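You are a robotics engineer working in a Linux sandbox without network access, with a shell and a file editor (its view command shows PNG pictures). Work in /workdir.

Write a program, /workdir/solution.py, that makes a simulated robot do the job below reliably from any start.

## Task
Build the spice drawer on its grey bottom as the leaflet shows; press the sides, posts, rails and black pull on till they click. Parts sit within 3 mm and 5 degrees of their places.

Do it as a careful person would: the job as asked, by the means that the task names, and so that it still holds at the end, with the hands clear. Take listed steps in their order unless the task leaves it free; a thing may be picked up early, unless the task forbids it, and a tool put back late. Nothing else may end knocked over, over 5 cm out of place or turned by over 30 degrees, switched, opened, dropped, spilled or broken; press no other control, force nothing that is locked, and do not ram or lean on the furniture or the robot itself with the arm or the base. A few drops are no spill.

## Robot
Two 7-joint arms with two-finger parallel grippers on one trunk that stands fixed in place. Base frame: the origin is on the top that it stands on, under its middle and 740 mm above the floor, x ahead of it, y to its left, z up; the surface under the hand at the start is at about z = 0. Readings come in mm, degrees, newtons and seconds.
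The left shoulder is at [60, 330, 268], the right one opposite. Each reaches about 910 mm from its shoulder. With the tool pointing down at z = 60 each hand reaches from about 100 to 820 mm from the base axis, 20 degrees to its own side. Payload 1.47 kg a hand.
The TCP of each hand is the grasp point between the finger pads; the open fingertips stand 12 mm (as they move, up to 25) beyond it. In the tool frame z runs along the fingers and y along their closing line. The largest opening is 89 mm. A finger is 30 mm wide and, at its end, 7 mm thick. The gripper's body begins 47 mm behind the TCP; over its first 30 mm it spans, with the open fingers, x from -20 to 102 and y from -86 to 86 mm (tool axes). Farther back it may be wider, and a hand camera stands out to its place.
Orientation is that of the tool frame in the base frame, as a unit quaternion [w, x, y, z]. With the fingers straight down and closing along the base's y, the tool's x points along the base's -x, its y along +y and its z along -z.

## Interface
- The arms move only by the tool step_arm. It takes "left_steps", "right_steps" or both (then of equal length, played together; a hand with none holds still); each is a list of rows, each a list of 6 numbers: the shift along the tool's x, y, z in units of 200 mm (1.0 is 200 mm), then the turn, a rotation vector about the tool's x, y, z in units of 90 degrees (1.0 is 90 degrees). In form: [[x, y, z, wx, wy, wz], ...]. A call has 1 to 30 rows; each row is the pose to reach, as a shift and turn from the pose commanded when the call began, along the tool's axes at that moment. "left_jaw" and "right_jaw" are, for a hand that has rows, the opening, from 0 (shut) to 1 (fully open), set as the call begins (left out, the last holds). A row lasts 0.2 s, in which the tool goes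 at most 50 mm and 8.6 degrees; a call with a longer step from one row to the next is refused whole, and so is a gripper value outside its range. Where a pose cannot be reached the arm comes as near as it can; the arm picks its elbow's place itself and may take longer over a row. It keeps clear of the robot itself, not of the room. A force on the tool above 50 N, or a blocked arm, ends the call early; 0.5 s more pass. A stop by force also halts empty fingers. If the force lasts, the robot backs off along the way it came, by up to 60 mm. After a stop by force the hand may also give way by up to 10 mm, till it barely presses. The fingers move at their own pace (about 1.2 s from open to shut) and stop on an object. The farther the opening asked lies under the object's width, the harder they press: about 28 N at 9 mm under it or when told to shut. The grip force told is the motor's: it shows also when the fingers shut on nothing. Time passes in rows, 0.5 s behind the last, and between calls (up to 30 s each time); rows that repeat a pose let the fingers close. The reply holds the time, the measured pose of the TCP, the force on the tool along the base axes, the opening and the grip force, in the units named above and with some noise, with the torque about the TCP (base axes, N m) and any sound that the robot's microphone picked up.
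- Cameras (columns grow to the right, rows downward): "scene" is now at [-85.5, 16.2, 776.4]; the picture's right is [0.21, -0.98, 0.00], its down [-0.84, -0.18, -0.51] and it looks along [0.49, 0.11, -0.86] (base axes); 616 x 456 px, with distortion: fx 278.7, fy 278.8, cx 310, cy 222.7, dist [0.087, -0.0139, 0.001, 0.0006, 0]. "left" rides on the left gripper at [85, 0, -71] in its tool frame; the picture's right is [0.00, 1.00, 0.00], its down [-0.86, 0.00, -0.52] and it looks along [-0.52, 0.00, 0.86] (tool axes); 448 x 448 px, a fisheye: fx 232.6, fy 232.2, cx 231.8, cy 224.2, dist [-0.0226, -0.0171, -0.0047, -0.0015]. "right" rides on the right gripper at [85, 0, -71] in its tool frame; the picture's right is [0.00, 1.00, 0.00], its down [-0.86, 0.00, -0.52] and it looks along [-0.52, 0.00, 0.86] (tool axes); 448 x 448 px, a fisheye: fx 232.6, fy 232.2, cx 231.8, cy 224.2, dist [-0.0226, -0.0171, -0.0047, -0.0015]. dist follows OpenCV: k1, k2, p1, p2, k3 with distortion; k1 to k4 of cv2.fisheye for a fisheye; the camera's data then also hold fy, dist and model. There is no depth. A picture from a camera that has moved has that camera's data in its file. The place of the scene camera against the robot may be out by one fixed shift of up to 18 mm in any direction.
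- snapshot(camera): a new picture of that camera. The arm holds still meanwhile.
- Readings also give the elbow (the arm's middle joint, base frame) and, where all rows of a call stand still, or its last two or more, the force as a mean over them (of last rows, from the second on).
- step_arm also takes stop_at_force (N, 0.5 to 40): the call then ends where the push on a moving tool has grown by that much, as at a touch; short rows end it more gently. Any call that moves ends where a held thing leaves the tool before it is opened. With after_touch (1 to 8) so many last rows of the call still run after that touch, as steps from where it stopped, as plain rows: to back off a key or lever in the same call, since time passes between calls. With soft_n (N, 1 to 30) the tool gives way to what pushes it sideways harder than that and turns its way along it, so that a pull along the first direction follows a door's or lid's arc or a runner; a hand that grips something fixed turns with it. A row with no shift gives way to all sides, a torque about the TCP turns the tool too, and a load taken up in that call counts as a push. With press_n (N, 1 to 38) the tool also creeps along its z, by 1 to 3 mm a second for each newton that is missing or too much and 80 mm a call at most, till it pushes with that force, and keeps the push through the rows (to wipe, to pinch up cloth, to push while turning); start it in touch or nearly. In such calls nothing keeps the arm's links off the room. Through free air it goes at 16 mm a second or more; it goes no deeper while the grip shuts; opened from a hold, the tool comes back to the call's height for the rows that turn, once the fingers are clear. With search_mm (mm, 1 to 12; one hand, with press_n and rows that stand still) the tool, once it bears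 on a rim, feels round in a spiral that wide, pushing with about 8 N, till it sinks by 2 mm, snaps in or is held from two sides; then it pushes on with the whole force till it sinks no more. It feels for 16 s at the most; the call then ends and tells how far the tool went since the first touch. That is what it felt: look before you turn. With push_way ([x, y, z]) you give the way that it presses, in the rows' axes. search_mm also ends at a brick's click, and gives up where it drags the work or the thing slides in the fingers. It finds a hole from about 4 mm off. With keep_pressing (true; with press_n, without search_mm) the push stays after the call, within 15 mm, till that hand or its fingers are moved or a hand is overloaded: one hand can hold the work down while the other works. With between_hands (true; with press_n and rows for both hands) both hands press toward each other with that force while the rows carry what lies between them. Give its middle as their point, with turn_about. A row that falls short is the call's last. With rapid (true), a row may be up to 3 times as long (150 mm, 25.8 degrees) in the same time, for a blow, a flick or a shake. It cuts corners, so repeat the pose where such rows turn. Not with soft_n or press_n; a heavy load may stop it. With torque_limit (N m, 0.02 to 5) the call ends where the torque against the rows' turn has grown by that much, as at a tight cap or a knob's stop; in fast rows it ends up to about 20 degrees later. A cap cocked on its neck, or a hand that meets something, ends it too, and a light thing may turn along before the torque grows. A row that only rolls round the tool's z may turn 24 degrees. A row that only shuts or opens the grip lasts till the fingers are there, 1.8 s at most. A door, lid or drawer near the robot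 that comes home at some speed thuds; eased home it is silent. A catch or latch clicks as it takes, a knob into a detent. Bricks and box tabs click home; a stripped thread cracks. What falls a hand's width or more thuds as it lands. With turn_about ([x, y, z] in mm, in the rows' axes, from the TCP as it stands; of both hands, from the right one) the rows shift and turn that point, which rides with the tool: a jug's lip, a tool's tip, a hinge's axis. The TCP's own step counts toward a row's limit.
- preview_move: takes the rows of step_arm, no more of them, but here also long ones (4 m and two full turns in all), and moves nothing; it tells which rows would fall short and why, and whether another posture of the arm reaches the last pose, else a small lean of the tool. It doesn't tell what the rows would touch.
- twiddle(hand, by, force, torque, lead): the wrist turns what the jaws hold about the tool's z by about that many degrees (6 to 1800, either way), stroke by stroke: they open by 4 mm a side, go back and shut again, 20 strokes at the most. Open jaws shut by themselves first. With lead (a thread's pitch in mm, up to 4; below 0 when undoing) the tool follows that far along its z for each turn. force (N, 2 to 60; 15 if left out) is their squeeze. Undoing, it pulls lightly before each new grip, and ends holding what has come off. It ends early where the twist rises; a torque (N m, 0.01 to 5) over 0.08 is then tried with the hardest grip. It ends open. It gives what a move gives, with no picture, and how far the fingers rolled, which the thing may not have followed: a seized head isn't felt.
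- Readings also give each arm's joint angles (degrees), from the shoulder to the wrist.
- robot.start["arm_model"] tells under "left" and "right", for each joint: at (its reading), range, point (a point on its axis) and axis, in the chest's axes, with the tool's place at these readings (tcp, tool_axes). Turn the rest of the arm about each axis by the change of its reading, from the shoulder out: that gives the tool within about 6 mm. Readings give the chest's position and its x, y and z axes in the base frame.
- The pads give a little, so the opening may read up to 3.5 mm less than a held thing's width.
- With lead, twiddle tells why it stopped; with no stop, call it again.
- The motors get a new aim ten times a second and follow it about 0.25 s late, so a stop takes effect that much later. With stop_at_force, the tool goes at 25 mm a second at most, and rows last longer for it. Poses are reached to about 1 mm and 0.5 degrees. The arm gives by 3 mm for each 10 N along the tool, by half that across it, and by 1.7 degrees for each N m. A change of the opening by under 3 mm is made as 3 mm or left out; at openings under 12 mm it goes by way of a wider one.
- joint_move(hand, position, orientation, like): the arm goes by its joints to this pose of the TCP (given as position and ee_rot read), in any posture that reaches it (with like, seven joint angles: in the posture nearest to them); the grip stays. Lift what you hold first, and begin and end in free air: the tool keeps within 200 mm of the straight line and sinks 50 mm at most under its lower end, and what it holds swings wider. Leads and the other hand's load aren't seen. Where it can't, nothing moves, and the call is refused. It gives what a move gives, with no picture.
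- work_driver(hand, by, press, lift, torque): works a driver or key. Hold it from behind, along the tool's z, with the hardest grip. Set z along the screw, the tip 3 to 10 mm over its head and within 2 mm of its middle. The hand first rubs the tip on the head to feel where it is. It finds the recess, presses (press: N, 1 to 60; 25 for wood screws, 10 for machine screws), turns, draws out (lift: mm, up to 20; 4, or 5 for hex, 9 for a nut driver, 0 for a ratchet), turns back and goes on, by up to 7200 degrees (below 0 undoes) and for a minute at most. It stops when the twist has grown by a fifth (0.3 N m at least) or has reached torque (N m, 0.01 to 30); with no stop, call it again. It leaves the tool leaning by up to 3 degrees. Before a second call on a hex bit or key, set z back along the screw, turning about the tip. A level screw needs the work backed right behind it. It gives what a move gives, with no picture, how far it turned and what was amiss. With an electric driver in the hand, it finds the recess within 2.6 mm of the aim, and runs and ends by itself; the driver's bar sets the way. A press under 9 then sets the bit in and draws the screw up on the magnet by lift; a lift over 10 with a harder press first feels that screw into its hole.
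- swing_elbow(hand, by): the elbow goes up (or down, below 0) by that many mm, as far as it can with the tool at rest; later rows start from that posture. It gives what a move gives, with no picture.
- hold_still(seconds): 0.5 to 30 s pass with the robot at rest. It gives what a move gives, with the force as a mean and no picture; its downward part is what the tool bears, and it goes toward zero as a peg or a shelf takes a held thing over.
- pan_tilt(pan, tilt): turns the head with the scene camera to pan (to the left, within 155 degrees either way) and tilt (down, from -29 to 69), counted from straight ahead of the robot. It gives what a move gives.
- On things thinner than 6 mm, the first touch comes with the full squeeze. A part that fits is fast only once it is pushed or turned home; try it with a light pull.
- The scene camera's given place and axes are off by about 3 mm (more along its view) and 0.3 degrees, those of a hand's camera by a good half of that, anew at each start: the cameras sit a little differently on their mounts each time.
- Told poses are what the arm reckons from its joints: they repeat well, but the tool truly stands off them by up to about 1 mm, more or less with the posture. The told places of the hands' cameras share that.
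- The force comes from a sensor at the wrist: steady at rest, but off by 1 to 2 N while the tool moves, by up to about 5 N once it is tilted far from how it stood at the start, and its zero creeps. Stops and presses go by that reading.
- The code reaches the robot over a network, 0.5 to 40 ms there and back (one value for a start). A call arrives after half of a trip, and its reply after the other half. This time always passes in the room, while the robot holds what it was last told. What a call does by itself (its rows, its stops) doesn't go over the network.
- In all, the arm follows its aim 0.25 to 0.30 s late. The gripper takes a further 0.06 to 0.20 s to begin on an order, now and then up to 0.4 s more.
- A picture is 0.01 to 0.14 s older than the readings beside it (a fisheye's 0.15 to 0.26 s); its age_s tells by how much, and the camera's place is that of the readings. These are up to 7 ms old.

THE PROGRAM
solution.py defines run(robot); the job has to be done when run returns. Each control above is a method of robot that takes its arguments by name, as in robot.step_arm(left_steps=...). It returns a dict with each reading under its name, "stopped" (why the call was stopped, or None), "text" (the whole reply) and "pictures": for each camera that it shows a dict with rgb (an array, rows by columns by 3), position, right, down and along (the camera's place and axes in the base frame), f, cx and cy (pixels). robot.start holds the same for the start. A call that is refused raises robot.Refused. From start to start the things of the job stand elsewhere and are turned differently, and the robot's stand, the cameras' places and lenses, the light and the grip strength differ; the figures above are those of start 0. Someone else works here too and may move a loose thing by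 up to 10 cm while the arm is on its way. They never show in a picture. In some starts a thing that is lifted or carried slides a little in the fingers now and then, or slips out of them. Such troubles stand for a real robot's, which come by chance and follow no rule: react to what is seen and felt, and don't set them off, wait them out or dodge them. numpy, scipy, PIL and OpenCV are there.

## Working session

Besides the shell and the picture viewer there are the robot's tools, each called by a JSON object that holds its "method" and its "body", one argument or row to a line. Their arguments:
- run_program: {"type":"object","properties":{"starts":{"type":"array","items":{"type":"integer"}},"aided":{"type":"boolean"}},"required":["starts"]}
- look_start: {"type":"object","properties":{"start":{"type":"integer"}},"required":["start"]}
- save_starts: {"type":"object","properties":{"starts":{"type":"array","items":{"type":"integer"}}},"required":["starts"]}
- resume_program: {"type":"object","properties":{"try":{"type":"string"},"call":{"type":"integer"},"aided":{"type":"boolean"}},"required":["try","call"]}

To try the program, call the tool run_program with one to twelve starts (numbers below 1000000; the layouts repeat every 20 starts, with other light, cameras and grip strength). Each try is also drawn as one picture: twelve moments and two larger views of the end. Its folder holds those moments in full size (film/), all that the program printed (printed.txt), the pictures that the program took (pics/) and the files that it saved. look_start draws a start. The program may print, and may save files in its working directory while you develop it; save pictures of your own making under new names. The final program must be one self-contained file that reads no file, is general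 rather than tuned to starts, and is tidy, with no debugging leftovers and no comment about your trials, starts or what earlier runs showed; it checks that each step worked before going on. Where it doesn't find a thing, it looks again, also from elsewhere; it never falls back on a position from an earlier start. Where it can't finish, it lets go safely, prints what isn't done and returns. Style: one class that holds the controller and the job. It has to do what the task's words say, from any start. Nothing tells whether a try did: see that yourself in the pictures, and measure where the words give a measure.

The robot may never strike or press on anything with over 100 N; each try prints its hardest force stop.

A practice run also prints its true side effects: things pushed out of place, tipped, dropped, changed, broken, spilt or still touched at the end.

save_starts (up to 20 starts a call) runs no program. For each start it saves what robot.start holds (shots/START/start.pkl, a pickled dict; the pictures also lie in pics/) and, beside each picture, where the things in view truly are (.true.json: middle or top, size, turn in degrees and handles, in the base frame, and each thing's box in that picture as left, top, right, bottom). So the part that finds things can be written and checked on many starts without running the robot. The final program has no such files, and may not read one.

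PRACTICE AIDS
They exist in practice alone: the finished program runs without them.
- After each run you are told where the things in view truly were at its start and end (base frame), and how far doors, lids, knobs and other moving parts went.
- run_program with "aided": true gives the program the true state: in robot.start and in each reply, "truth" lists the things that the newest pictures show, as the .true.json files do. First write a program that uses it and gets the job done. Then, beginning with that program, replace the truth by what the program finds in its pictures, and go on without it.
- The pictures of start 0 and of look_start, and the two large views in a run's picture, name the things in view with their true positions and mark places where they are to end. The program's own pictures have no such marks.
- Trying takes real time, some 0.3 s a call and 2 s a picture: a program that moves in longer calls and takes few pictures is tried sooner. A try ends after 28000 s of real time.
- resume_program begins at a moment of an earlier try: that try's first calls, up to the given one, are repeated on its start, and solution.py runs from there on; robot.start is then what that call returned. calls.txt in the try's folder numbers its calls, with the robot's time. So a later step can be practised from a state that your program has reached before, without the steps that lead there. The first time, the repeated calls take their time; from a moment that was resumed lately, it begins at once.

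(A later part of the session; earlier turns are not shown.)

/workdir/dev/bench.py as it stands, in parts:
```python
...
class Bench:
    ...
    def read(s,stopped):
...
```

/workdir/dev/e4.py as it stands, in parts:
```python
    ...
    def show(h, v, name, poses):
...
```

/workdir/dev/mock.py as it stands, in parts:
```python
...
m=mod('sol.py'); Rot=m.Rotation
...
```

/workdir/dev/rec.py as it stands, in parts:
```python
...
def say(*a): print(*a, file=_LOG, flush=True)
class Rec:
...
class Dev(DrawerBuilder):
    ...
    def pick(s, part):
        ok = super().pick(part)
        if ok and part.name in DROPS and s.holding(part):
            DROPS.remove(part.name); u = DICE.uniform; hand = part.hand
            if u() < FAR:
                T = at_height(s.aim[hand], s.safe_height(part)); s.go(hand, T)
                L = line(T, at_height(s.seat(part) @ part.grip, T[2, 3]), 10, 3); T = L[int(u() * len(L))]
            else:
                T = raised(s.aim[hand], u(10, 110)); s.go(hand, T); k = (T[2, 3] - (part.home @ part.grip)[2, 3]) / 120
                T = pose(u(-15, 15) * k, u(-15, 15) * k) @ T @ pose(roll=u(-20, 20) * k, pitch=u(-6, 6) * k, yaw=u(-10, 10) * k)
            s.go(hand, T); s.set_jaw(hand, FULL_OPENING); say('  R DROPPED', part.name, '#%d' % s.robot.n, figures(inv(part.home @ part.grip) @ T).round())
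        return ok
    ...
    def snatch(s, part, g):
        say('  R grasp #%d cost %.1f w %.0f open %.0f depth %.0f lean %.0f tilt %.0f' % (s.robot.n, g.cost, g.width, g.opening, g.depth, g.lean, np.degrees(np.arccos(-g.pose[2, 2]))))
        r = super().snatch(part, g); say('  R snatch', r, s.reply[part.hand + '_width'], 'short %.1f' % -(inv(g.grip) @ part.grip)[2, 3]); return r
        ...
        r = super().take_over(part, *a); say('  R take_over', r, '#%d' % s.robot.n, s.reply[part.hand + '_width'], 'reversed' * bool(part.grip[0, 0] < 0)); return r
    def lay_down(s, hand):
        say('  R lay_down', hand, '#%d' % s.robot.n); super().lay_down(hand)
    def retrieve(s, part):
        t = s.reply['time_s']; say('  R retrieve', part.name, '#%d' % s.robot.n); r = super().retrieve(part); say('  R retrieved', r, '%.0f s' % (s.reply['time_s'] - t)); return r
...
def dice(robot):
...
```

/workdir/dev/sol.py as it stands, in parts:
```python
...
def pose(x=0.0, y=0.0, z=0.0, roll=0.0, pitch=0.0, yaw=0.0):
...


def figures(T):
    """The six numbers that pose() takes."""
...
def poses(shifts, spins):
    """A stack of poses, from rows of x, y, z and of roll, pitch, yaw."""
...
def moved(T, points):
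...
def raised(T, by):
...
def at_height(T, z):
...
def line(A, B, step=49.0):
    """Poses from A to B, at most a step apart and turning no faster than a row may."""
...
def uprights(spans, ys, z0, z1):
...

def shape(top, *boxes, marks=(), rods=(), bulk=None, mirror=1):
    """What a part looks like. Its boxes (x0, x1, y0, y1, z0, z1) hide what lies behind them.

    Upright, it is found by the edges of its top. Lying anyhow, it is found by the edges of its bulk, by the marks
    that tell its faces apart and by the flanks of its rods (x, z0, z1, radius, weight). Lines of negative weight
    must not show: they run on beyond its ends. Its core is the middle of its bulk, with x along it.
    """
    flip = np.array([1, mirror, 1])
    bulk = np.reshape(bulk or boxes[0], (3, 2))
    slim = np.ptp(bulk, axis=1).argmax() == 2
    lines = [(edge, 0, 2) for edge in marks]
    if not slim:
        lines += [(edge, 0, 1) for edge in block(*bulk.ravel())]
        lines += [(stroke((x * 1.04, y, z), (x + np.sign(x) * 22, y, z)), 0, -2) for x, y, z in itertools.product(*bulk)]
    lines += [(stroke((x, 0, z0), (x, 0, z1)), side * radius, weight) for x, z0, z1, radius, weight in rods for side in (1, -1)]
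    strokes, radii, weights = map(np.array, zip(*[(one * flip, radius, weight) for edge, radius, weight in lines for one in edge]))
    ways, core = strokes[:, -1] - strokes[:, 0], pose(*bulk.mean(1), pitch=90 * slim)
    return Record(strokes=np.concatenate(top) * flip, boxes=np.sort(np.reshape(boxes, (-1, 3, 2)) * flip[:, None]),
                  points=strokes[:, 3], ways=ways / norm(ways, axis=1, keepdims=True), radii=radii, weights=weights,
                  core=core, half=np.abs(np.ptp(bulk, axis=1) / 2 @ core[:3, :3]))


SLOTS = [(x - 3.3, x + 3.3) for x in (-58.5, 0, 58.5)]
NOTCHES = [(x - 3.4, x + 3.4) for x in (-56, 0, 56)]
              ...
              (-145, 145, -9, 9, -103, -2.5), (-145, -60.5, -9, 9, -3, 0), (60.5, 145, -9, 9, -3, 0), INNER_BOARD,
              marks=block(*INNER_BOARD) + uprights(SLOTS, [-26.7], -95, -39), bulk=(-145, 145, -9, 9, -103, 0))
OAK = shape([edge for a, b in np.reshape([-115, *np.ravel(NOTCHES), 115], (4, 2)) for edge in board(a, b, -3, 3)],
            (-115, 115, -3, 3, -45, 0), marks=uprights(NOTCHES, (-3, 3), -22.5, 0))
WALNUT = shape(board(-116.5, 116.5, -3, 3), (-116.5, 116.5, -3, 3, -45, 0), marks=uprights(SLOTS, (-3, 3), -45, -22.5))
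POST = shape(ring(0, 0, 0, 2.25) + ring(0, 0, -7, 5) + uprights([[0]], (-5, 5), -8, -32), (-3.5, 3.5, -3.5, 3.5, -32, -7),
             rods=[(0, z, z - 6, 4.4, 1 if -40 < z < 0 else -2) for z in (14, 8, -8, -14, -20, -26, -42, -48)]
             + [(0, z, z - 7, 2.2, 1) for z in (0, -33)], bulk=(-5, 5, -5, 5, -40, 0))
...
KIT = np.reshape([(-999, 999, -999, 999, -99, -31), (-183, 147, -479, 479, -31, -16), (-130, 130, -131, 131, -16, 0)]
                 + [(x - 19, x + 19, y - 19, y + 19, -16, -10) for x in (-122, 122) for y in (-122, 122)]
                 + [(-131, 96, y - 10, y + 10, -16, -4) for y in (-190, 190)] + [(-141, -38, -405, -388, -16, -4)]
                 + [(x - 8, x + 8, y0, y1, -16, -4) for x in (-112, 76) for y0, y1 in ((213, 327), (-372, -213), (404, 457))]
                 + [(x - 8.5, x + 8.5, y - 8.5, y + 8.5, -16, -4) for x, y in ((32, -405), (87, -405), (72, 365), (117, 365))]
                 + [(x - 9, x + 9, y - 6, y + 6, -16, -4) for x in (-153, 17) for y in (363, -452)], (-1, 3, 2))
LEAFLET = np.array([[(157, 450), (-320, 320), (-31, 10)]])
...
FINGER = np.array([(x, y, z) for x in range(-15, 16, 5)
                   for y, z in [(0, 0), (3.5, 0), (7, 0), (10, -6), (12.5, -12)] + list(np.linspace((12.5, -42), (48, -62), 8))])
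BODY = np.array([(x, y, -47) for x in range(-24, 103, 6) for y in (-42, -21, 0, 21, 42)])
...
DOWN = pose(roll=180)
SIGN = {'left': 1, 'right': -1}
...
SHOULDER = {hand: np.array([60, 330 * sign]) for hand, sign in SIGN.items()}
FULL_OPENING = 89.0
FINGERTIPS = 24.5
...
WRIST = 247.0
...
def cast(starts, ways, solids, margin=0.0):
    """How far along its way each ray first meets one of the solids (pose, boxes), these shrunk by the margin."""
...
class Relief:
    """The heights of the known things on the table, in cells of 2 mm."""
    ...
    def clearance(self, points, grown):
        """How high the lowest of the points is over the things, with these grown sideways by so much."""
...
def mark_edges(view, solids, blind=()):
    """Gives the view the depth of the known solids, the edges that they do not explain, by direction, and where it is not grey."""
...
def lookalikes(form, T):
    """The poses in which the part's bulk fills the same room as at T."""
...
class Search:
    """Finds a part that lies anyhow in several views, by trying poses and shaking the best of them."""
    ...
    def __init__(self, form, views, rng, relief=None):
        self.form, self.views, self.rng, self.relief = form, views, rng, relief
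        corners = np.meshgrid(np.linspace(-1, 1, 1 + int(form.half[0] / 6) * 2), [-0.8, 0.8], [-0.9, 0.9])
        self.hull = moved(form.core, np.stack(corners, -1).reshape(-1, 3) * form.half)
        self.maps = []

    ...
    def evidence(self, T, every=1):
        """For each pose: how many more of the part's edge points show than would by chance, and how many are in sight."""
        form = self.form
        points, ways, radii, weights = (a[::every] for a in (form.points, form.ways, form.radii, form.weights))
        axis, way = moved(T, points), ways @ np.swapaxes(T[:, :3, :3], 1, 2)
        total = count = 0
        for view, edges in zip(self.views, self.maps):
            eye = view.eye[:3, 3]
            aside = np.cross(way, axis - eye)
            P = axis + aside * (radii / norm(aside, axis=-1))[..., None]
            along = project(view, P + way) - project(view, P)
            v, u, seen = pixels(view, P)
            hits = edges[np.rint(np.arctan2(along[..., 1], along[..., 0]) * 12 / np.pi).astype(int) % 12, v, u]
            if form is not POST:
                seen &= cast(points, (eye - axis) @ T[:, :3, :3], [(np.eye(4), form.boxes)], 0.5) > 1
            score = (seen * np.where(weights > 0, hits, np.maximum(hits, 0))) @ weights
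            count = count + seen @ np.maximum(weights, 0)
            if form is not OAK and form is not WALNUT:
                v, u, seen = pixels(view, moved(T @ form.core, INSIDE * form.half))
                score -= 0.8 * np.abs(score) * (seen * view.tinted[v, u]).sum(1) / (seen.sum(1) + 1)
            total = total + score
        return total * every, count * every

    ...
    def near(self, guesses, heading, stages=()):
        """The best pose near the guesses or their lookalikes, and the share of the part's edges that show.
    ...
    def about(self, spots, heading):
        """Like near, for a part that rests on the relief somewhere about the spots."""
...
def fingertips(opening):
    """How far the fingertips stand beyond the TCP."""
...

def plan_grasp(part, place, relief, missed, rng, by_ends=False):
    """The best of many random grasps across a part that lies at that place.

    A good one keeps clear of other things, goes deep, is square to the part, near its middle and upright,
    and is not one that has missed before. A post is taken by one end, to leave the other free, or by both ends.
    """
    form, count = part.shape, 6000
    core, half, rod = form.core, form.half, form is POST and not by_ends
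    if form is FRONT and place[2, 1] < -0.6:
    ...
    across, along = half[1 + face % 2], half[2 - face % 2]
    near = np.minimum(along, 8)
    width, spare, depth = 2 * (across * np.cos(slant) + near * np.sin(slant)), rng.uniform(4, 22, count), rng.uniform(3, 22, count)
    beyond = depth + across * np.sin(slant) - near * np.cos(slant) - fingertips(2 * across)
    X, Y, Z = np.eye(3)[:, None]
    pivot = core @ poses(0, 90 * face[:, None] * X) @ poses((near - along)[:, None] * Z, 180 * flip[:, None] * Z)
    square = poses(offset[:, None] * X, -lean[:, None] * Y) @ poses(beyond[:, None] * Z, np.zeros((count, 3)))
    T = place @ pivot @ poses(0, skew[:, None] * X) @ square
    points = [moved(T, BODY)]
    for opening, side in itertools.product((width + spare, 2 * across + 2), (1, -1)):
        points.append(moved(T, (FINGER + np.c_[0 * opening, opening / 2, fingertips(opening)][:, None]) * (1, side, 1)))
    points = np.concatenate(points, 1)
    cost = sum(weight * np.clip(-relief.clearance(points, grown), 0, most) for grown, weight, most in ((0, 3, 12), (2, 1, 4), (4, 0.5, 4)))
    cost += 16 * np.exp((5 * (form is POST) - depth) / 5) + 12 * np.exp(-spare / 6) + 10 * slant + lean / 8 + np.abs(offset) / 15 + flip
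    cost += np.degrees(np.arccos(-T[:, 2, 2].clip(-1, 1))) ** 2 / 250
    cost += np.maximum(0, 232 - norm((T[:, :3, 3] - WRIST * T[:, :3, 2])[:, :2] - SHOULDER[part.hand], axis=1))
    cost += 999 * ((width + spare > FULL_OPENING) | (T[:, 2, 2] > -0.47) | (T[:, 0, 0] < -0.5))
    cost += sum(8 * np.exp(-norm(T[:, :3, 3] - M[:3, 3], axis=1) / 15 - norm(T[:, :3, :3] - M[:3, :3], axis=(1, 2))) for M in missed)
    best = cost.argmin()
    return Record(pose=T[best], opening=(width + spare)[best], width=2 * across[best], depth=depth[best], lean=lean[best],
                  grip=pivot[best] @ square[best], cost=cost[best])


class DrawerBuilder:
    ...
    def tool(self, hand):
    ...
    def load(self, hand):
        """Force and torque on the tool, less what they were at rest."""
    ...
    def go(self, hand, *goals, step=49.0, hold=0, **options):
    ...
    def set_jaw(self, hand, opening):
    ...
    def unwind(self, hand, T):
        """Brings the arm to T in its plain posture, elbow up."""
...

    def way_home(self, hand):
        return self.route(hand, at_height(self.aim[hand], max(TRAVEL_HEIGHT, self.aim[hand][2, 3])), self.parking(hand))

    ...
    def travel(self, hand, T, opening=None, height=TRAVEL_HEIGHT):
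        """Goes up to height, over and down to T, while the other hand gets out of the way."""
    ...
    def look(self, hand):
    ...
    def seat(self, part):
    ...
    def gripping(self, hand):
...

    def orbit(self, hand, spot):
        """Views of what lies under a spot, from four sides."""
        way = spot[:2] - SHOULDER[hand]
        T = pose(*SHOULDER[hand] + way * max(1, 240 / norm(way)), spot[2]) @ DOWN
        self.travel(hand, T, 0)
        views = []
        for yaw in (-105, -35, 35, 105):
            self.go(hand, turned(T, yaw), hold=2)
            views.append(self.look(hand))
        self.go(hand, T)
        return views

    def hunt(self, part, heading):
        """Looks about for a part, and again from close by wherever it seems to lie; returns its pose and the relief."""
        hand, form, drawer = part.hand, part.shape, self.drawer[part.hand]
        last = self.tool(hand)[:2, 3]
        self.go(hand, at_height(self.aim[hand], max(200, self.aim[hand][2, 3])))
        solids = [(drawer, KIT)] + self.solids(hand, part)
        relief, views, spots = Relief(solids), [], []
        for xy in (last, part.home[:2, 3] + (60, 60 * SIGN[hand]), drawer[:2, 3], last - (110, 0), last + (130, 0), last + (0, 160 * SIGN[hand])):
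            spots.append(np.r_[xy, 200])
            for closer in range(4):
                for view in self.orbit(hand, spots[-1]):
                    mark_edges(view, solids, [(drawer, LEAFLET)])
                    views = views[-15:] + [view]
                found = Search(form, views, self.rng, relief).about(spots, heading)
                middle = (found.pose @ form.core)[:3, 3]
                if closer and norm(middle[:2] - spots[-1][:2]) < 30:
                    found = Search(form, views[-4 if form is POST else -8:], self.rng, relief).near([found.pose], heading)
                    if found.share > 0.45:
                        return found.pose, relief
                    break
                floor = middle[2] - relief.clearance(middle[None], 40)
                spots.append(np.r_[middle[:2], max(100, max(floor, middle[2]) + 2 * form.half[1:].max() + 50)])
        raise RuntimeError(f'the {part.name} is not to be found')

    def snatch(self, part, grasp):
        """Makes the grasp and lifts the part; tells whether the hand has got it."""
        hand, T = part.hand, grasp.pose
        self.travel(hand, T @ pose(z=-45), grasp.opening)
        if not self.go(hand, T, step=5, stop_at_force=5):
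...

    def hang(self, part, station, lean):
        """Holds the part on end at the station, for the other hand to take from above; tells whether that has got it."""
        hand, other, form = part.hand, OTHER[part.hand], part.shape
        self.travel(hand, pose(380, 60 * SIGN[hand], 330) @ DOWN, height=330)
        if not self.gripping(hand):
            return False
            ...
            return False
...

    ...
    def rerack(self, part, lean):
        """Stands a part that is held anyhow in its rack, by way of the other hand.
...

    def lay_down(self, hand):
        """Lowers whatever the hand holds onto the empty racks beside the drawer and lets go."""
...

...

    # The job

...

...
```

View /workdir/runs/033_start132/film.png

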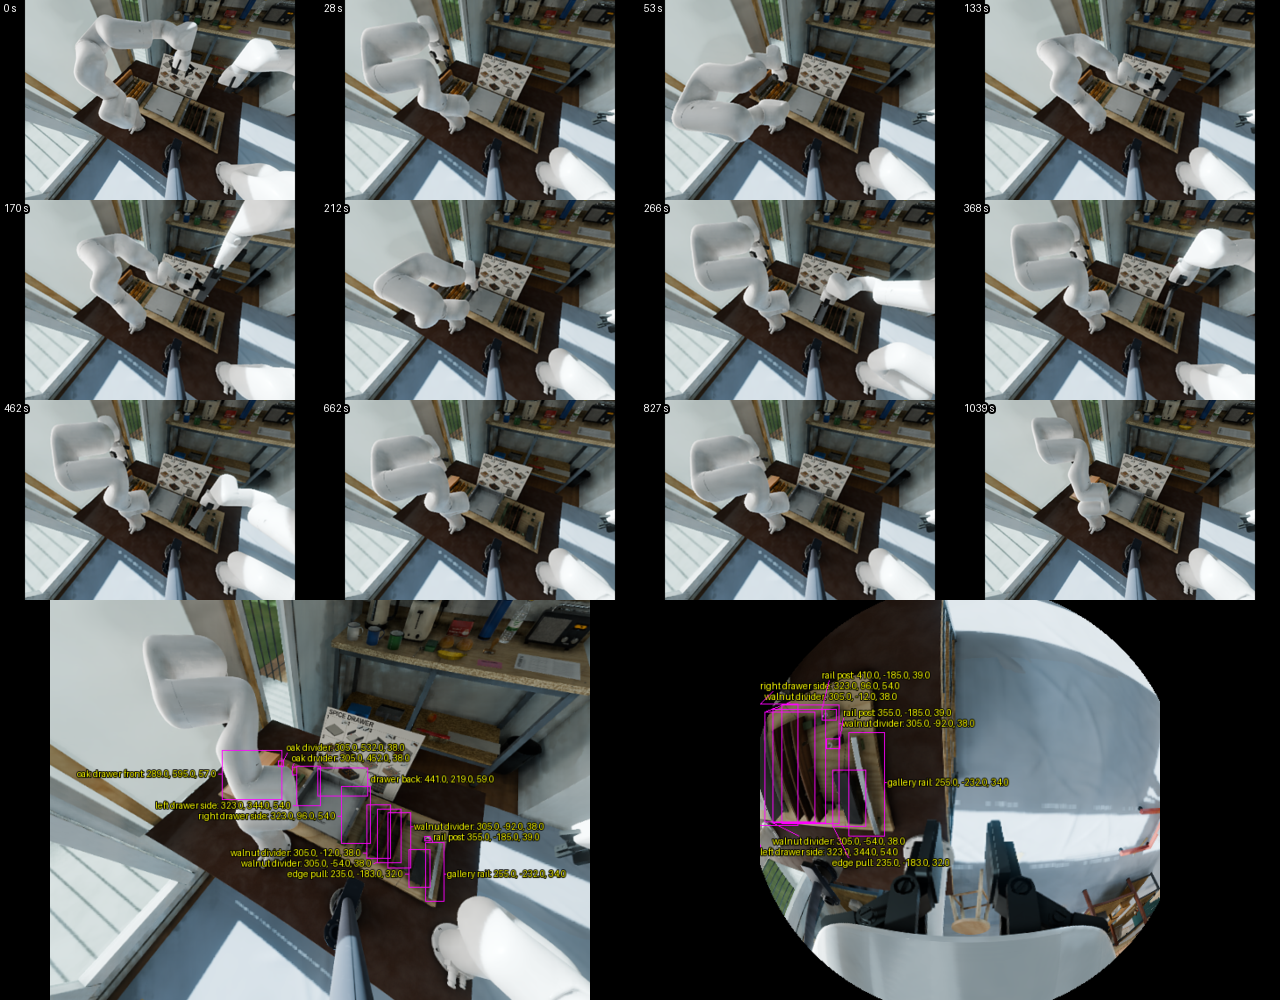

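```bash
cd /workdir/dev; python - <<'E'
s=open('sol.py').read()
def rep(a,b,n=1):
    global s
    assert s.count(a)==n,(a,s.count(a)); s=s.replace(a,b)
rep("bulk=None, mirror=1):","bulk=None, mirror=1, grey=True):")
rep("core=core, half=np.abs(np.ptp(bulk, axis=1) / 2 @ core[:3, :3]))","core=core, half=np.abs(np.ptp(bulk, axis=1) / 2 @ core[:3, :3]), grey=grey)")
rep("bulk=(-145, 145, -9, 9, -103, 0))","bulk=(-145, 145, -9, 9, -103, 0), grey=False)")
rep("marks=uprights(NOTCHES, (-3, 3), -22.5, 0))","marks=uprights(NOTCHES, (-3, 3), -22.5, 0), grey=False)")
rep("marks=uprights(SLOTS, (-3, 3), -45, -22.5))","marks=uprights(SLOTS, (-3, 3), -45, -22.5), grey=False)")
rep("if form is not OAK and form is not WALNUT:","if form.grey:")
rep('''def plan_grasp(''','''def awkwardness(hand, T, openings, relief):
    """The cost of tool poses at these openings: for running into things, for leaning and for folding the arm too tightly."""
    points = [moved(T, BODY)]
    for opening, side in itertools.product(openings, (1, -1)):
        points.append(moved(T, (FINGER + np.c_[0 * opening, opening / 2, fingertips(opening)][:, None]) * (1, side, 1)))
    points = np.concatenate(points, 1)
    cost = sum(weight * np.clip(-relief.clearance(points, grown), 0, most) for grown, weight, most in ((0, 3, 30), (2, 1, 4), (4, 0.5, 4)))
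    cost += np.degrees(np.arccos(-T[:, 2, 2].clip(-1, 1))) ** 2 / 250
    cost += np.maximum(0, 232 - norm((T[:, :3, 3] - WRIST * T[:, :3, 2])[:, :2] - SHOULDER[hand], axis=1))
    return cost + 999 * ((openings[0] > FULL_OPENING) | (T[:, 2, 2] > -0.47) | (T[:, 0, 0] < -0.5))


def plan_grasp(''')
a=s.index("    points = [moved(T, BODY)]\n    for opening, side in itertools.product((width"); b=s.index("    cost += sum(8 * np.exp(")
s=s[:a]+'''    cost = awkwardness(part.hand, T, (width + spare, 2 * across + 2), relief)
    cost += 16 * np.exp((5 * (form is POST) - depth) / 5) + 12 * np.exp(-spare / 6) + 10 * slant + lean / 8 + np.abs(offset) / 15 + flip
'''+s[b:]
rep('''                  grip=pivot[best] @ square[best], cost=cost[best])
''','''                  grip=pivot[best] @ square[best], cost=cost[best], by_ends=by_ends)


def plan_drag(part, place, relief, rng):
    """The best shift by which to drag a part to where it can be gripped, and the tool's pose with its tips on the part."""
    hull, over = moved(place, part.shape.hull), (place @ part.shape.core)[:3, 3] + (0, 0, 99)
    shifts = [shift for shift in rng.uniform(-1, 1, (24, 3)) * (20, 40, 0)
              if relief.clearance(hull + np.linspace(0, shift, 9)[:, None], -2).min() > relief.clearance(hull, -2) - 3] or [np.zeros(3)]
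    costs = [plan_grasp(part, pose(*shift) @ place, relief, [], rng).cost + norm(shift) / 10 for shift in shifts]
    shift = shifts[np.argmin(costs)]
    top = over - (0, 0, cast(over[None], np.array([[0, 0, -1]]), [(place, part.shape.boxes)])[0])
    T = poses(top, rng.uniform(-1, 1, (2000, 3)) * (40, 20, 90)) @ DOWN @ pose(z=-FINGERTIPS)
    cost = sum(awkwardness(part.hand, pose(*share * shift[:2], 3) @ T, [np.zeros(1)], relief) for share in (0, 1))
    return Record(pose=T[cost.argmin()], shift=shift, cost=min(costs) + cost.min() / 4)
''')
rep('''        corners = np.meshgrid(np.linspace(-1, 1, 1 + int(form.half[0] / 6) * 2), [-0.8, 0.8], [-0.9, 0.9])
        self.hull = moved(form.core, np.stack(corners, -1).reshape(-1, 3) * form.half)
''','')
s=s.replace('self.hull','self.form.hull')
rep('''    return Record(strokes=np.concatenate(top) * flip,''','''    half = np.abs(np.ptp(bulk, axis=1) / 2 @ core[:3, :3])
    hull = list(itertools.product(np.linspace(-1, 1, 1 + int(half[0] / 6) * 2), (-0.8, 0.8), (-0.9, 0.9)))
    return Record(strokes=np.concatenate(top) * flip,''')
rep("core=core, half=np.abs(np.ptp(bulk, axis=1) / 2 @ core[:3, :3]), grey=grey)","core=core, half=half, hull=moved(core, hull * half), grey=grey)")
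a=s.index("    def orbit(self"); b=s.index("    def hang(self")
s=s[:a]+'''    def orbit(self, hand, spot):
        """Views from four sides of what lies under a spot; the hand stays over the kit."""
        drawer = self.drawer[hand]
        way = moved(drawer, moved(inv(drawer), spot).clip((-180, -450, 0), (90, 450, 999)))[:2] - SHOULDER[hand]
        self.travel(hand, pose(*SHOULDER[hand] + way * max(1, 240 / norm(way)), spot[2]) @ DOWN, 0)
        T, views = self.aim[hand], []
        for yaw in (105, 35, -35, -105):
            if self.go(hand, T @ pose(yaw=yaw), hold=2):
                views.append(self.look(hand))
        self.go(hand, T)
        return views

    def hunt(self, part, heading):
        """Looks about for a part, and again from close by wherever it seems to lie; returns its pose and the relief.

        The longer the hunt goes on, the less clearly the best find has to show.
        """
        hand, form, drawer = part.hand, part.shape, self.drawer[part.hand]
        last = self.tool(hand)[:2, 3]
        self.rise(hand)
        solids = [(drawer, KIT)] + self.solids(hand, part)
        relief, views, spots, finds = Relief(solids), [], [], []
        for xy in (last, part.home[:2, 3] + (60, 60 * SIGN[hand]), drawer[:2, 3], last - (110, 0), last + (130, 0), last + (0, 160 * SIGN[hand])):
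            spots.append(np.r_[xy, 200])
            for closer in range(4):
                for view in self.orbit(hand, spots[-1]):
                    mark_edges(view, solids, [(drawer, LEAFLET)])
                    views = views[-15:] + [view]
                found = Search(form, views, self.rng, relief).about(spots, heading)
                middle = (found.pose @ form.core)[:3, 3]
                if closer and norm(middle[:2] - spots[-1][:2]) < 30:
                    finds.append(Search(form, views[-4 if form is POST else -8:], self.rng, relief).near([found.pose], heading))
                    best = max(finds, key=lambda find: find.share)
                    if best.share > 0.5 - 0.035 * len(finds):
                        return best.pose, relief
                    break
                floor = middle[2] - relief.clearance(middle[None], 40)
                spots.append(np.r_[middle[:2], max(100, max(floor, middle[2]) + 2 * form.half[1:].max() + 50)])
        raise RuntimeError(f'the {part.name} is not to be found')

    def drag(self, hand, plan):
        """Drags a part along with the shut fingertips pressed on it."""
        self.travel(hand, raised(plan.pose, 30), 0)
        if not self.go(hand, raised(plan.pose, -8), step=5, stop_at_force=4):
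            self.go(hand, raised(self.aim[hand], -4))
            self.go(hand, pose(*plan.shift) @ self.aim[hand], step=5, stop_at_force=20)
        self.go(hand, raised(self.aim[hand], 40))

    def snatch(self, part, grasp):
        """Makes the grasp and lifts the part; tells whether the hand has got it, and nothing else."""
        hand, T = part.hand, grasp.pose
        self.travel(hand, T @ pose(z=-45), grasp.opening)
        self.go(hand, T, step=5, stop_at_force=5)
        short = -(inv(T) @ self.tool(hand))[2, 3]
        part.grip = grasp.grip @ pose(z=-short)
        if short < grasp.depth - 1:
            self.set_jaw(hand, 0)
            if self.gripping(hand) and -7 < self.reply[f'{hand}_width'] - grasp.width < 4.5:
                if self.go(hand, raised(self.aim[hand], 45), step=5, stop_at_force=20):
                    return self.gripping(hand)
            self.set_jaw(hand, grasp.opening)
        self.go(hand, self.aim[hand] @ pose(z=-45))
        return False

'''+s[b:]
a=s.index("    def lay_down(self"); b=s.index("    # The job")
s=s[:a]+'''    def lay_down(self):
        """Lowers whatever a hand still holds onto the empty racks beside the drawer and lets go."""
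        for hand in filter(self.gripping, SIGN):
            T = self.drawer[hand] @ pose(0, 260 * SIGN[hand], 290) @ DOWN
            self.rise(hand)
            self.unwind(hand, T)
            self.go(hand, at_height(T, 30), step=5, stop_at_force=4)
            self.set_jaw(hand, self.reply[f'{hand}_width'] + 25)
            self.go(hand, T)

    def retrieve(self, part):
        """Finds a part that is not where it should be and stands it in its rack; tells if it is on its seat instead.

        If it lies too close to other things to be gripped well, it is first moved into the open.
        """
        hand, form, missed = part.hand, part.shape, []
        heading = (self.tool(hand) @ inv(part.grip))[:3, 0]
        for _ in range(8):
            self.lay_down()
            place, relief = self.hunt(part, heading)
            heading = place[:3, 0]
            standing = form is POST and abs(place[2, 2]) > 0.95
            if standing:
                place = pose(*(place @ POST.core)[:3, 3] + (0, 0, POST.half[0]))
            to_seat, to_rack = (min((figures(inv(goal) @ T) for T in lookalikes(form, place)), key=lambda q: norm(q[3:]))
                                for goal in (self.seat(part), part.home))
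            if np.all(np.abs(to_seat) < (3, 3, 3, 6, 2, 2)):
                part.place = self.seat(part)
                return True
            if standing or np.all(np.abs(to_rack) < (25, 3, 2.5, 8, 1.5, 2)):
                part.home = part.place = place if standing else part.home @ pose(to_rack[0])
                return False
            grasp = plan_grasp(part, place, relief, missed, self.rng)
            if grasp.cost + 5 * len(missed) > 20:
                detour = plan_grasp(part, place, relief, missed, self.rng, True) if form is POST else plan_drag(part, place, relief, self.rng)
                if detour.cost + 5 < grasp.cost and form is POST:
                    grasp = detour
                elif detour.cost + 5 < grasp.cost:
                    self.drag(hand, detour)
                    continue
            missed.append(grasp.pose)
            if grasp.cost < 99 and self.snatch(part, grasp) and not grasp.by_ends and self.rerack(part, grasp.lean):
                return False
        raise RuntimeError(f'the {part.name} cannot be picked up')

'''+s[b:]
rep('''    def way_home(self, hand):''','''    def rise(self, hand):
        self.go(hand, at_height(self.aim[hand], max(200, self.aim[hand][2, 3])))

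    def way_home(self, hand):''')
open('sol.py','w').write(s)
r=open('rec.py').read()
r=r.replace('''    def lay_down(s, hand):
        say('  R lay_down', hand, '#%d' % s.robot.n); super().lay_down(hand)
''','''    def lay_down(s):
        if any(map(s.gripping, SIGN)): say('  R lay_down', '#%d' % s.robot.n)
        super().lay_down()
    def drag(s, hand, p):
        say('  R drag #%d' % s.robot.n, p.shift.round(), 'cost %.1f tilt %.0f' % (p.cost, np.degrees(np.arccos(-p.pose[2, 2])))); super().drag(hand, p)
''').replace("line(T, at_height(s.seat(part) @ part.grip, T[2, 3]), 10, 3)","line(T, at_height(s.seat(part) @ part.grip, T[2, 3]), 10)")
r=r.replace("cost %.1f w %.0f open","cost %.1f w %.0f open")
open('rec.py','w').write(r)
E
sed -i 's/^b.lay_down.*/r.hold={"right":20}; b.set_jaw("right",0); b.lay_down()/' mock.py; python mock.py 2>&1 | cut -c1-170 | tail -60
cat > p2.py <<'E'
from s1 import *
import re
for w in 'hc':
  for d in pickle.load(open(f'found_{w}.pkl','rb')):
    if not (d['good'] or d['name']=='pull') or 'post' in d['name']: continue
    part=parts[d['name']]; form=part.shape; relief=m.Relief(d['solids']); rng=np.random.default_rng(0); t=time.time(); txt=''
    C=m.inv(d['drawer'])@d['pose']@form.core
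    g=m.plan_grasp(part,d['pose'],relief,[],rng)
    if g.cost<15: continue
    p=m.plan_drag(part,d['pose'],relief,rng)
    print(d['id'],'%-10s'%d['name'][:10],m.figures(C).round().astype(int),'cost %.0f d %.0f -> %.0f'%(g.cost,g.depth,p.cost),p.shift,m.figures(p.pose@m.DOWN).round(),'%.0fs'%(time.time()-t),flush=True)
E
python p2.py x
```

```text
    jm unwind <module> left [340. 450. 280. 180.   0.   0.] [-23. -34.   0. 139.  -0.  75. -23.] 
    jm unwind <module> right [ 340. -420.  280.  180.    0.    0.] [-18. -37.  -0. 141.   0.  76. -18.] 
left side
  grasp [279. 322.  42. 180.   5.  10.] 5.879592006369471 56.0 72.87718747622614 18.854751388866724 5.290672039491557
    jm hang rerack left [380.   0. 300.  -0.  85. -90.] [ 16.  -7.  -0. 150. 106.  85.  36.] 
    jm unwind hang right [380.  -8. 453. 180.   0.   0.] [ 45.   1.  -0.  79.   0. 101.  45.] 
    jm unwind take_over right [ 340. -420.  280.  180.    0.    0.] [-18. -37.  -0. 141.   0.  76. -18.] 
    jm unwind rerack left [380.  60. 330. 180.   0.   0.] [ 40. -12.  -0. 113.   0.  79.  40.] 
    jm unwind rerack left [305. 260. 300. 180.   0.   0.] [ 16. -45.   0. 142.  -0.  83.  16.] 
    jm unwind rerack left [340. 450. 280. 180.   0.   0.] [-23. -34.   0. 139.  -0.  75. -23.] 
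False 62
    jm unwind <module> left [340. 450. 280. 180.   0.   0.] [-23. -34.   0. 139.  -0.  75. -23.] 
    jm unwind <module> right [ 340. -420.  280.  180.    0.    0.] [-18. -37.  -0. 141.   0.  76. -18.] 
back
  grasp [ 324. -303.   37.  180.    0.  -10.] 2.285379062297419 56.0 73.25072221071338 21.83895434808966 0.0
    jm hang rerack right [380.   0. 300. -90.  90.   0.] [ 17. -10.  -0. 149. 103.  79.  40.] 
    jm unwind hang left [380.   4. 480. 180.   0.   0.] [ 46.   4.   0.  70.   0. 106.  46.] 
    jm unwind take_over left [340. 450. 280. 180.   0.   0.] [-23. -34.   0. 139.  -0.  75. -23.] 
    jm unwind rerack right [380. -60. 330. 180.   0.   0.] [ 40. -12.  -0. 113.   0.  79.  40.] 
    jm unwind rerack right [ 305. -282.  300. -180.    0. -180.] [  11.  -46.   -0.  143.    0.   84. -169.] 
    jm unwind rerack right [ 340. -420.  280.  180.    0.    0.] [-18. -37.  -0. 141.   0.  76. -18.] 
False 63
    jm unwind <module> left [340. 450. 280. 180.   0.   0.] [-23. -34.   0. 139.  -0.  75. -23.] 
    jm unwind <module> right [ 340. -420.  280.  180.    0.    0.] [-18. -37.  -0. 141.   0.  76. -18.] 
post 1
  grasp [ 373. -225.   40.  153.   -0.   40.] 39.91366040057457 10.0 29.05749034492812 6.3845848015355715 0.0
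    jm hang rerack right [380.   0. 300. -90.  90.   0.] [ 17. -10.  -0. 149. 103.  79.  40.] 
    jm unwind hang left [380.  23. 392. 180.   0.   0.] [44. -5. -0. 96.  0. 90. 44.] 
    jm unwind rerack right [ 340. -420.  280.  180.    0.    0.] [-18. -37.  -0. 141.   0.  76. -18.] 
    jm unwind rerack left [340. 450. 280. 180.   0.   0.] [-23. -34.   0. 139.  -0.  75. -23.] 
False 48
    jm unwind <module> left [340. 450. 280. 180.   0.   0.] [-23. -34.   0. 139.  -0.  75. -23.] 
    jm unwind <module> right [ 340. -420.  280.  180.    0.    0.] [-18. -37.  -0. 141.   0.  76. -18.] 
pull
  grasp [ 185. -229.   43.  180.   22.  -10.] 12.214085510404278 38.0 54.56475313705171 6.967250041878633 21.703596128953585
    jm hang rerack right [380.   0. 300.   0.  68.  90.] [ 14.   7.   1. 149. 112. 104.  24.] 
    jm unwind hang left [380.  21. 405. 180.   0. -90.] [ 44.  -5.  -0.  93.   0.  92. -46.] 
    jm unwind take_over left [340. 450. 280. 180.   0.   0.] [-23. -34.   0. 139.  -0.  75. -23.] 
    jm unwind rerack right [380. -60. 330. 180.   0.   0.] [ 40. -12.  -0. 113.   0.  79.  40.] 
    jm unwind rerack right [ 239. -333.  300.  180.   15.    0.] [ -1. -47.   0. 141.  -0. 101.  -1.] 
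    jm unwind rerack right [ 340. -420.  280.  180.    0.    0.] [-18. -37.  -0. 141.   0.  76. -18.] 
False 111
    jm unwind lay_down right [ 323. -190.  321.  180.    0.    0.] [ 28. -36.  -0. 133.   0.  82.  28.] 
033_130_1 pull       [-127 -168    0   -9   -6  -26] cost 16 d 5 -> 9 [-19.8  12.   -0. ] [246. -48.  63.   0.   1.  -2.] 3s
033_133_1 pull       [ -94 -404   -3 -143   -1    2] cost 16 d 5 -> 18 [-9.3  6.1  0. ] [ 233. -386.   61.  -12.    8.  -82.] 4s
033_134_1 right side [ -13 -201    3   92    0    0] cost 63 d 3 -> 6 [ 7.7 38.  -0. ] [309. -30.  65.   0.   1.  -2.] 3s
033_135_0 right rail [ -66 -428   -7  -75    0   -1] cost 47 d 3 -> 40 [ 8.4 -6.5  0. ] [ 261. -273.   50.   34.   12.   -1.] 1s
033_135_1 right rail [ -65 -428   -6  -76    0   -1] cost 46 d 3 -> 28 [ 8.4 -6.5  0. ] [ 260. -272.   52.   27.   20.  -23.] 2s
033_135_4 right rail [ -65 -428   -6   76    0  180] cost 51 d 5 -> 19 [ 8.4 -6.5  0. ] [ 260. -271.   52.   27.   20.  -23.] 2s
032_100_1 oak divide [-10 315   2  62   3  11] cost 16 d 7 -> 13 [0. 0. 0.] [362. 435.  61.   0.   0. -12.] 1s
032_100_2 walnut div [ -14 -283   -1   91    0   -1] cost 97 d 22 -> 60 [ 7.1 -4.   0. ] [ 359. -163.   57.   -0.    0.    0.] 3s
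032_100_5 pull       [ -34 -345    2  105   -4  168] cost 45 d 3 -> 5 [  9.1 -20.7   0. ] [ 339. -226.   77.    0.    1.   -2.] 3s
032_102_1 oak divide [-32 323  -2 -90   0  -3] cost 31 d 3 -> 12 [ 8.4 -6.5  0. ] [292. 494.  57.  -0.   0.   0.] 3s
032_102_2 walnut div [ -41 -280   -1   91    0    4] cost 97 d 22 -> 76 [-9.3  6.1  0. ] [ 281. -110.   57.    0.   -0.  -18.] 3s
032_102_3 back       [ -16 -279    8  -89    0    0] cost 71 d 3 -> 15 [-10.4 -25.8  -0. ] [306. -97.  66. -29.   0.   1.] 5s
032_102_5 pull       [ -50 -381   -2  100    1   -1] cost 21 d 5 -> 23 [0. 0. 0.] [ 272. -211.   73.    0.    0.  -12.] 1s
032_104_0 oak divide [ -5 276  -1 -90   0   5] cost 62 d 8 -> 53 [-15.4  -5.3   0. ] [367. 296.  57.  -0.   0.  68.] 2s
032_104_2 walnut div [  -4 -266   -2  -92    0   -4] cost 97 d 22 -> 58 [-15.4  -5.3   0. ] [ 370. -246.   57.    1.    0.  -33.] 1s
032_111_0 oak divide [-12 272  -1 -91   0  -5] cost 52 d 9 -> 47 [-15.4  -5.3   0. ] [363. 343.  57.  -0.   0.  68.] 2s
032_113_1 oak divide [-36 307  -1  90   0  -2] cost 35 d 5 -> 13 [-3.9 11.9 -0. ] [289. 327.  58.  -2.  -1. -80.] 3s
032_117_2 walnut div [   9 -270   -1  -90    0   -3] cost 74 d 8 -> 69 [ 7.1 -4.   0. ] [ 331. -201.   57.   -0.    0.    0.] 3s
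```

```bash
cd /workdir/dev; python - <<'E'
import pickle
F=[round(float(pickle.load(open(f'/workdir/runs/{r}/rec.pkl','rb'))['pictures']['scene']['f']),2) for r in '017_start23 018_start37 025_start48 025_start43 027_start55 027_start57 027_start58'.split()]
print(F)
open('x7.py','w').write('''
REAL = %s
def run(robot):
    dice(robot); b = Dev(Rec(robot))
    real = round(float(robot.start['pictures']['scene']['f']), 2) in REAL
    names = [str(n) for n in DICE.choice([p.name for p in b.parts], 5, replace=False)]; say('plan', real, names)
    if real:
        old = b.retrieve
        def retrieve(part):
            r = old(part); DROPS.extend(n for n in names if n != part.name); names.clear(); return r
        b.retrieve = retrieve
    else: DROPS.extend(names)
    b.run()
''' % F)
E
cat sol.py rec.py x7.py > ../solution.py; python -c "
import ast;ast.parse(open('/workdir/solution.py').read())"; cat rl.sh ov.sh
```

```text
#!/bin/bash
# recovery log: dev/rl.sh 033_start13[01]
for d in /workdir/runs/$1*; do echo "== $(basename $d)"; grep -E "^ +R |^[a-z].*#|SHORT|NOT HOLD|CHECK" $d/dev.txt | grep -v "R orbit\|R retrieve " | sed -E 's/ +/ /g; s/\[ /[/g; s/ \]/]/g; s/-0\. /0 /g; s/\. / /g; s/\.\]/]/g; s/^ R//; s/; the commanded.*//' | cut -c1-150; done
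#!/bin/bash
# overview of runs: dev/ov.sh 025
for d in /workdir/runs/$1*; do echo "== $(basename $d)"; awk '
/^[a-zF]/ {name=$1 ($2 ~ /^[0-9]$/ ? $2 : ($3 ~ /^[0-9]$/ ? $3 : "")); if ($1=="left"||$1=="right") name=substr($1,1,1) $2; if ($1=="FASTEN") name="FASTEN" $2; printf " | %s", name}
/heard/ {s=$0; n=gsub(/snap/,"",s); for(i=0;i<n;i++) printf " S"; n=gsub(/pop/,"",s); for(i=0;i<n;i++) printf " P"; if (s ~ /thud/) printf " THUD"}
/SLID/ {printf " slid%s", $4}
/felt None/ {printf " fail"}
/SET DOWN/ {printf " regrip"}
/NOT HOLDING/ {printf " DROP"}
/push_home/ {printf " <%s%s>", substr($2,1,1), substr($3,1,1)}
/fastened/ {printf " =%s", $3}
/STOP/ {printf " stop"}
/SHORT/ {printf " short"}
END {print ""}' $d/dev.txt; done
Traceback (most recent call last):
  File "<stdin>", line 2, in <module>
FileNotFoundError: [Errno 2] No such file or directory: '/workdir/runs/017_start23/rec.pkl'
cat: x7.py: No such file or directory
```

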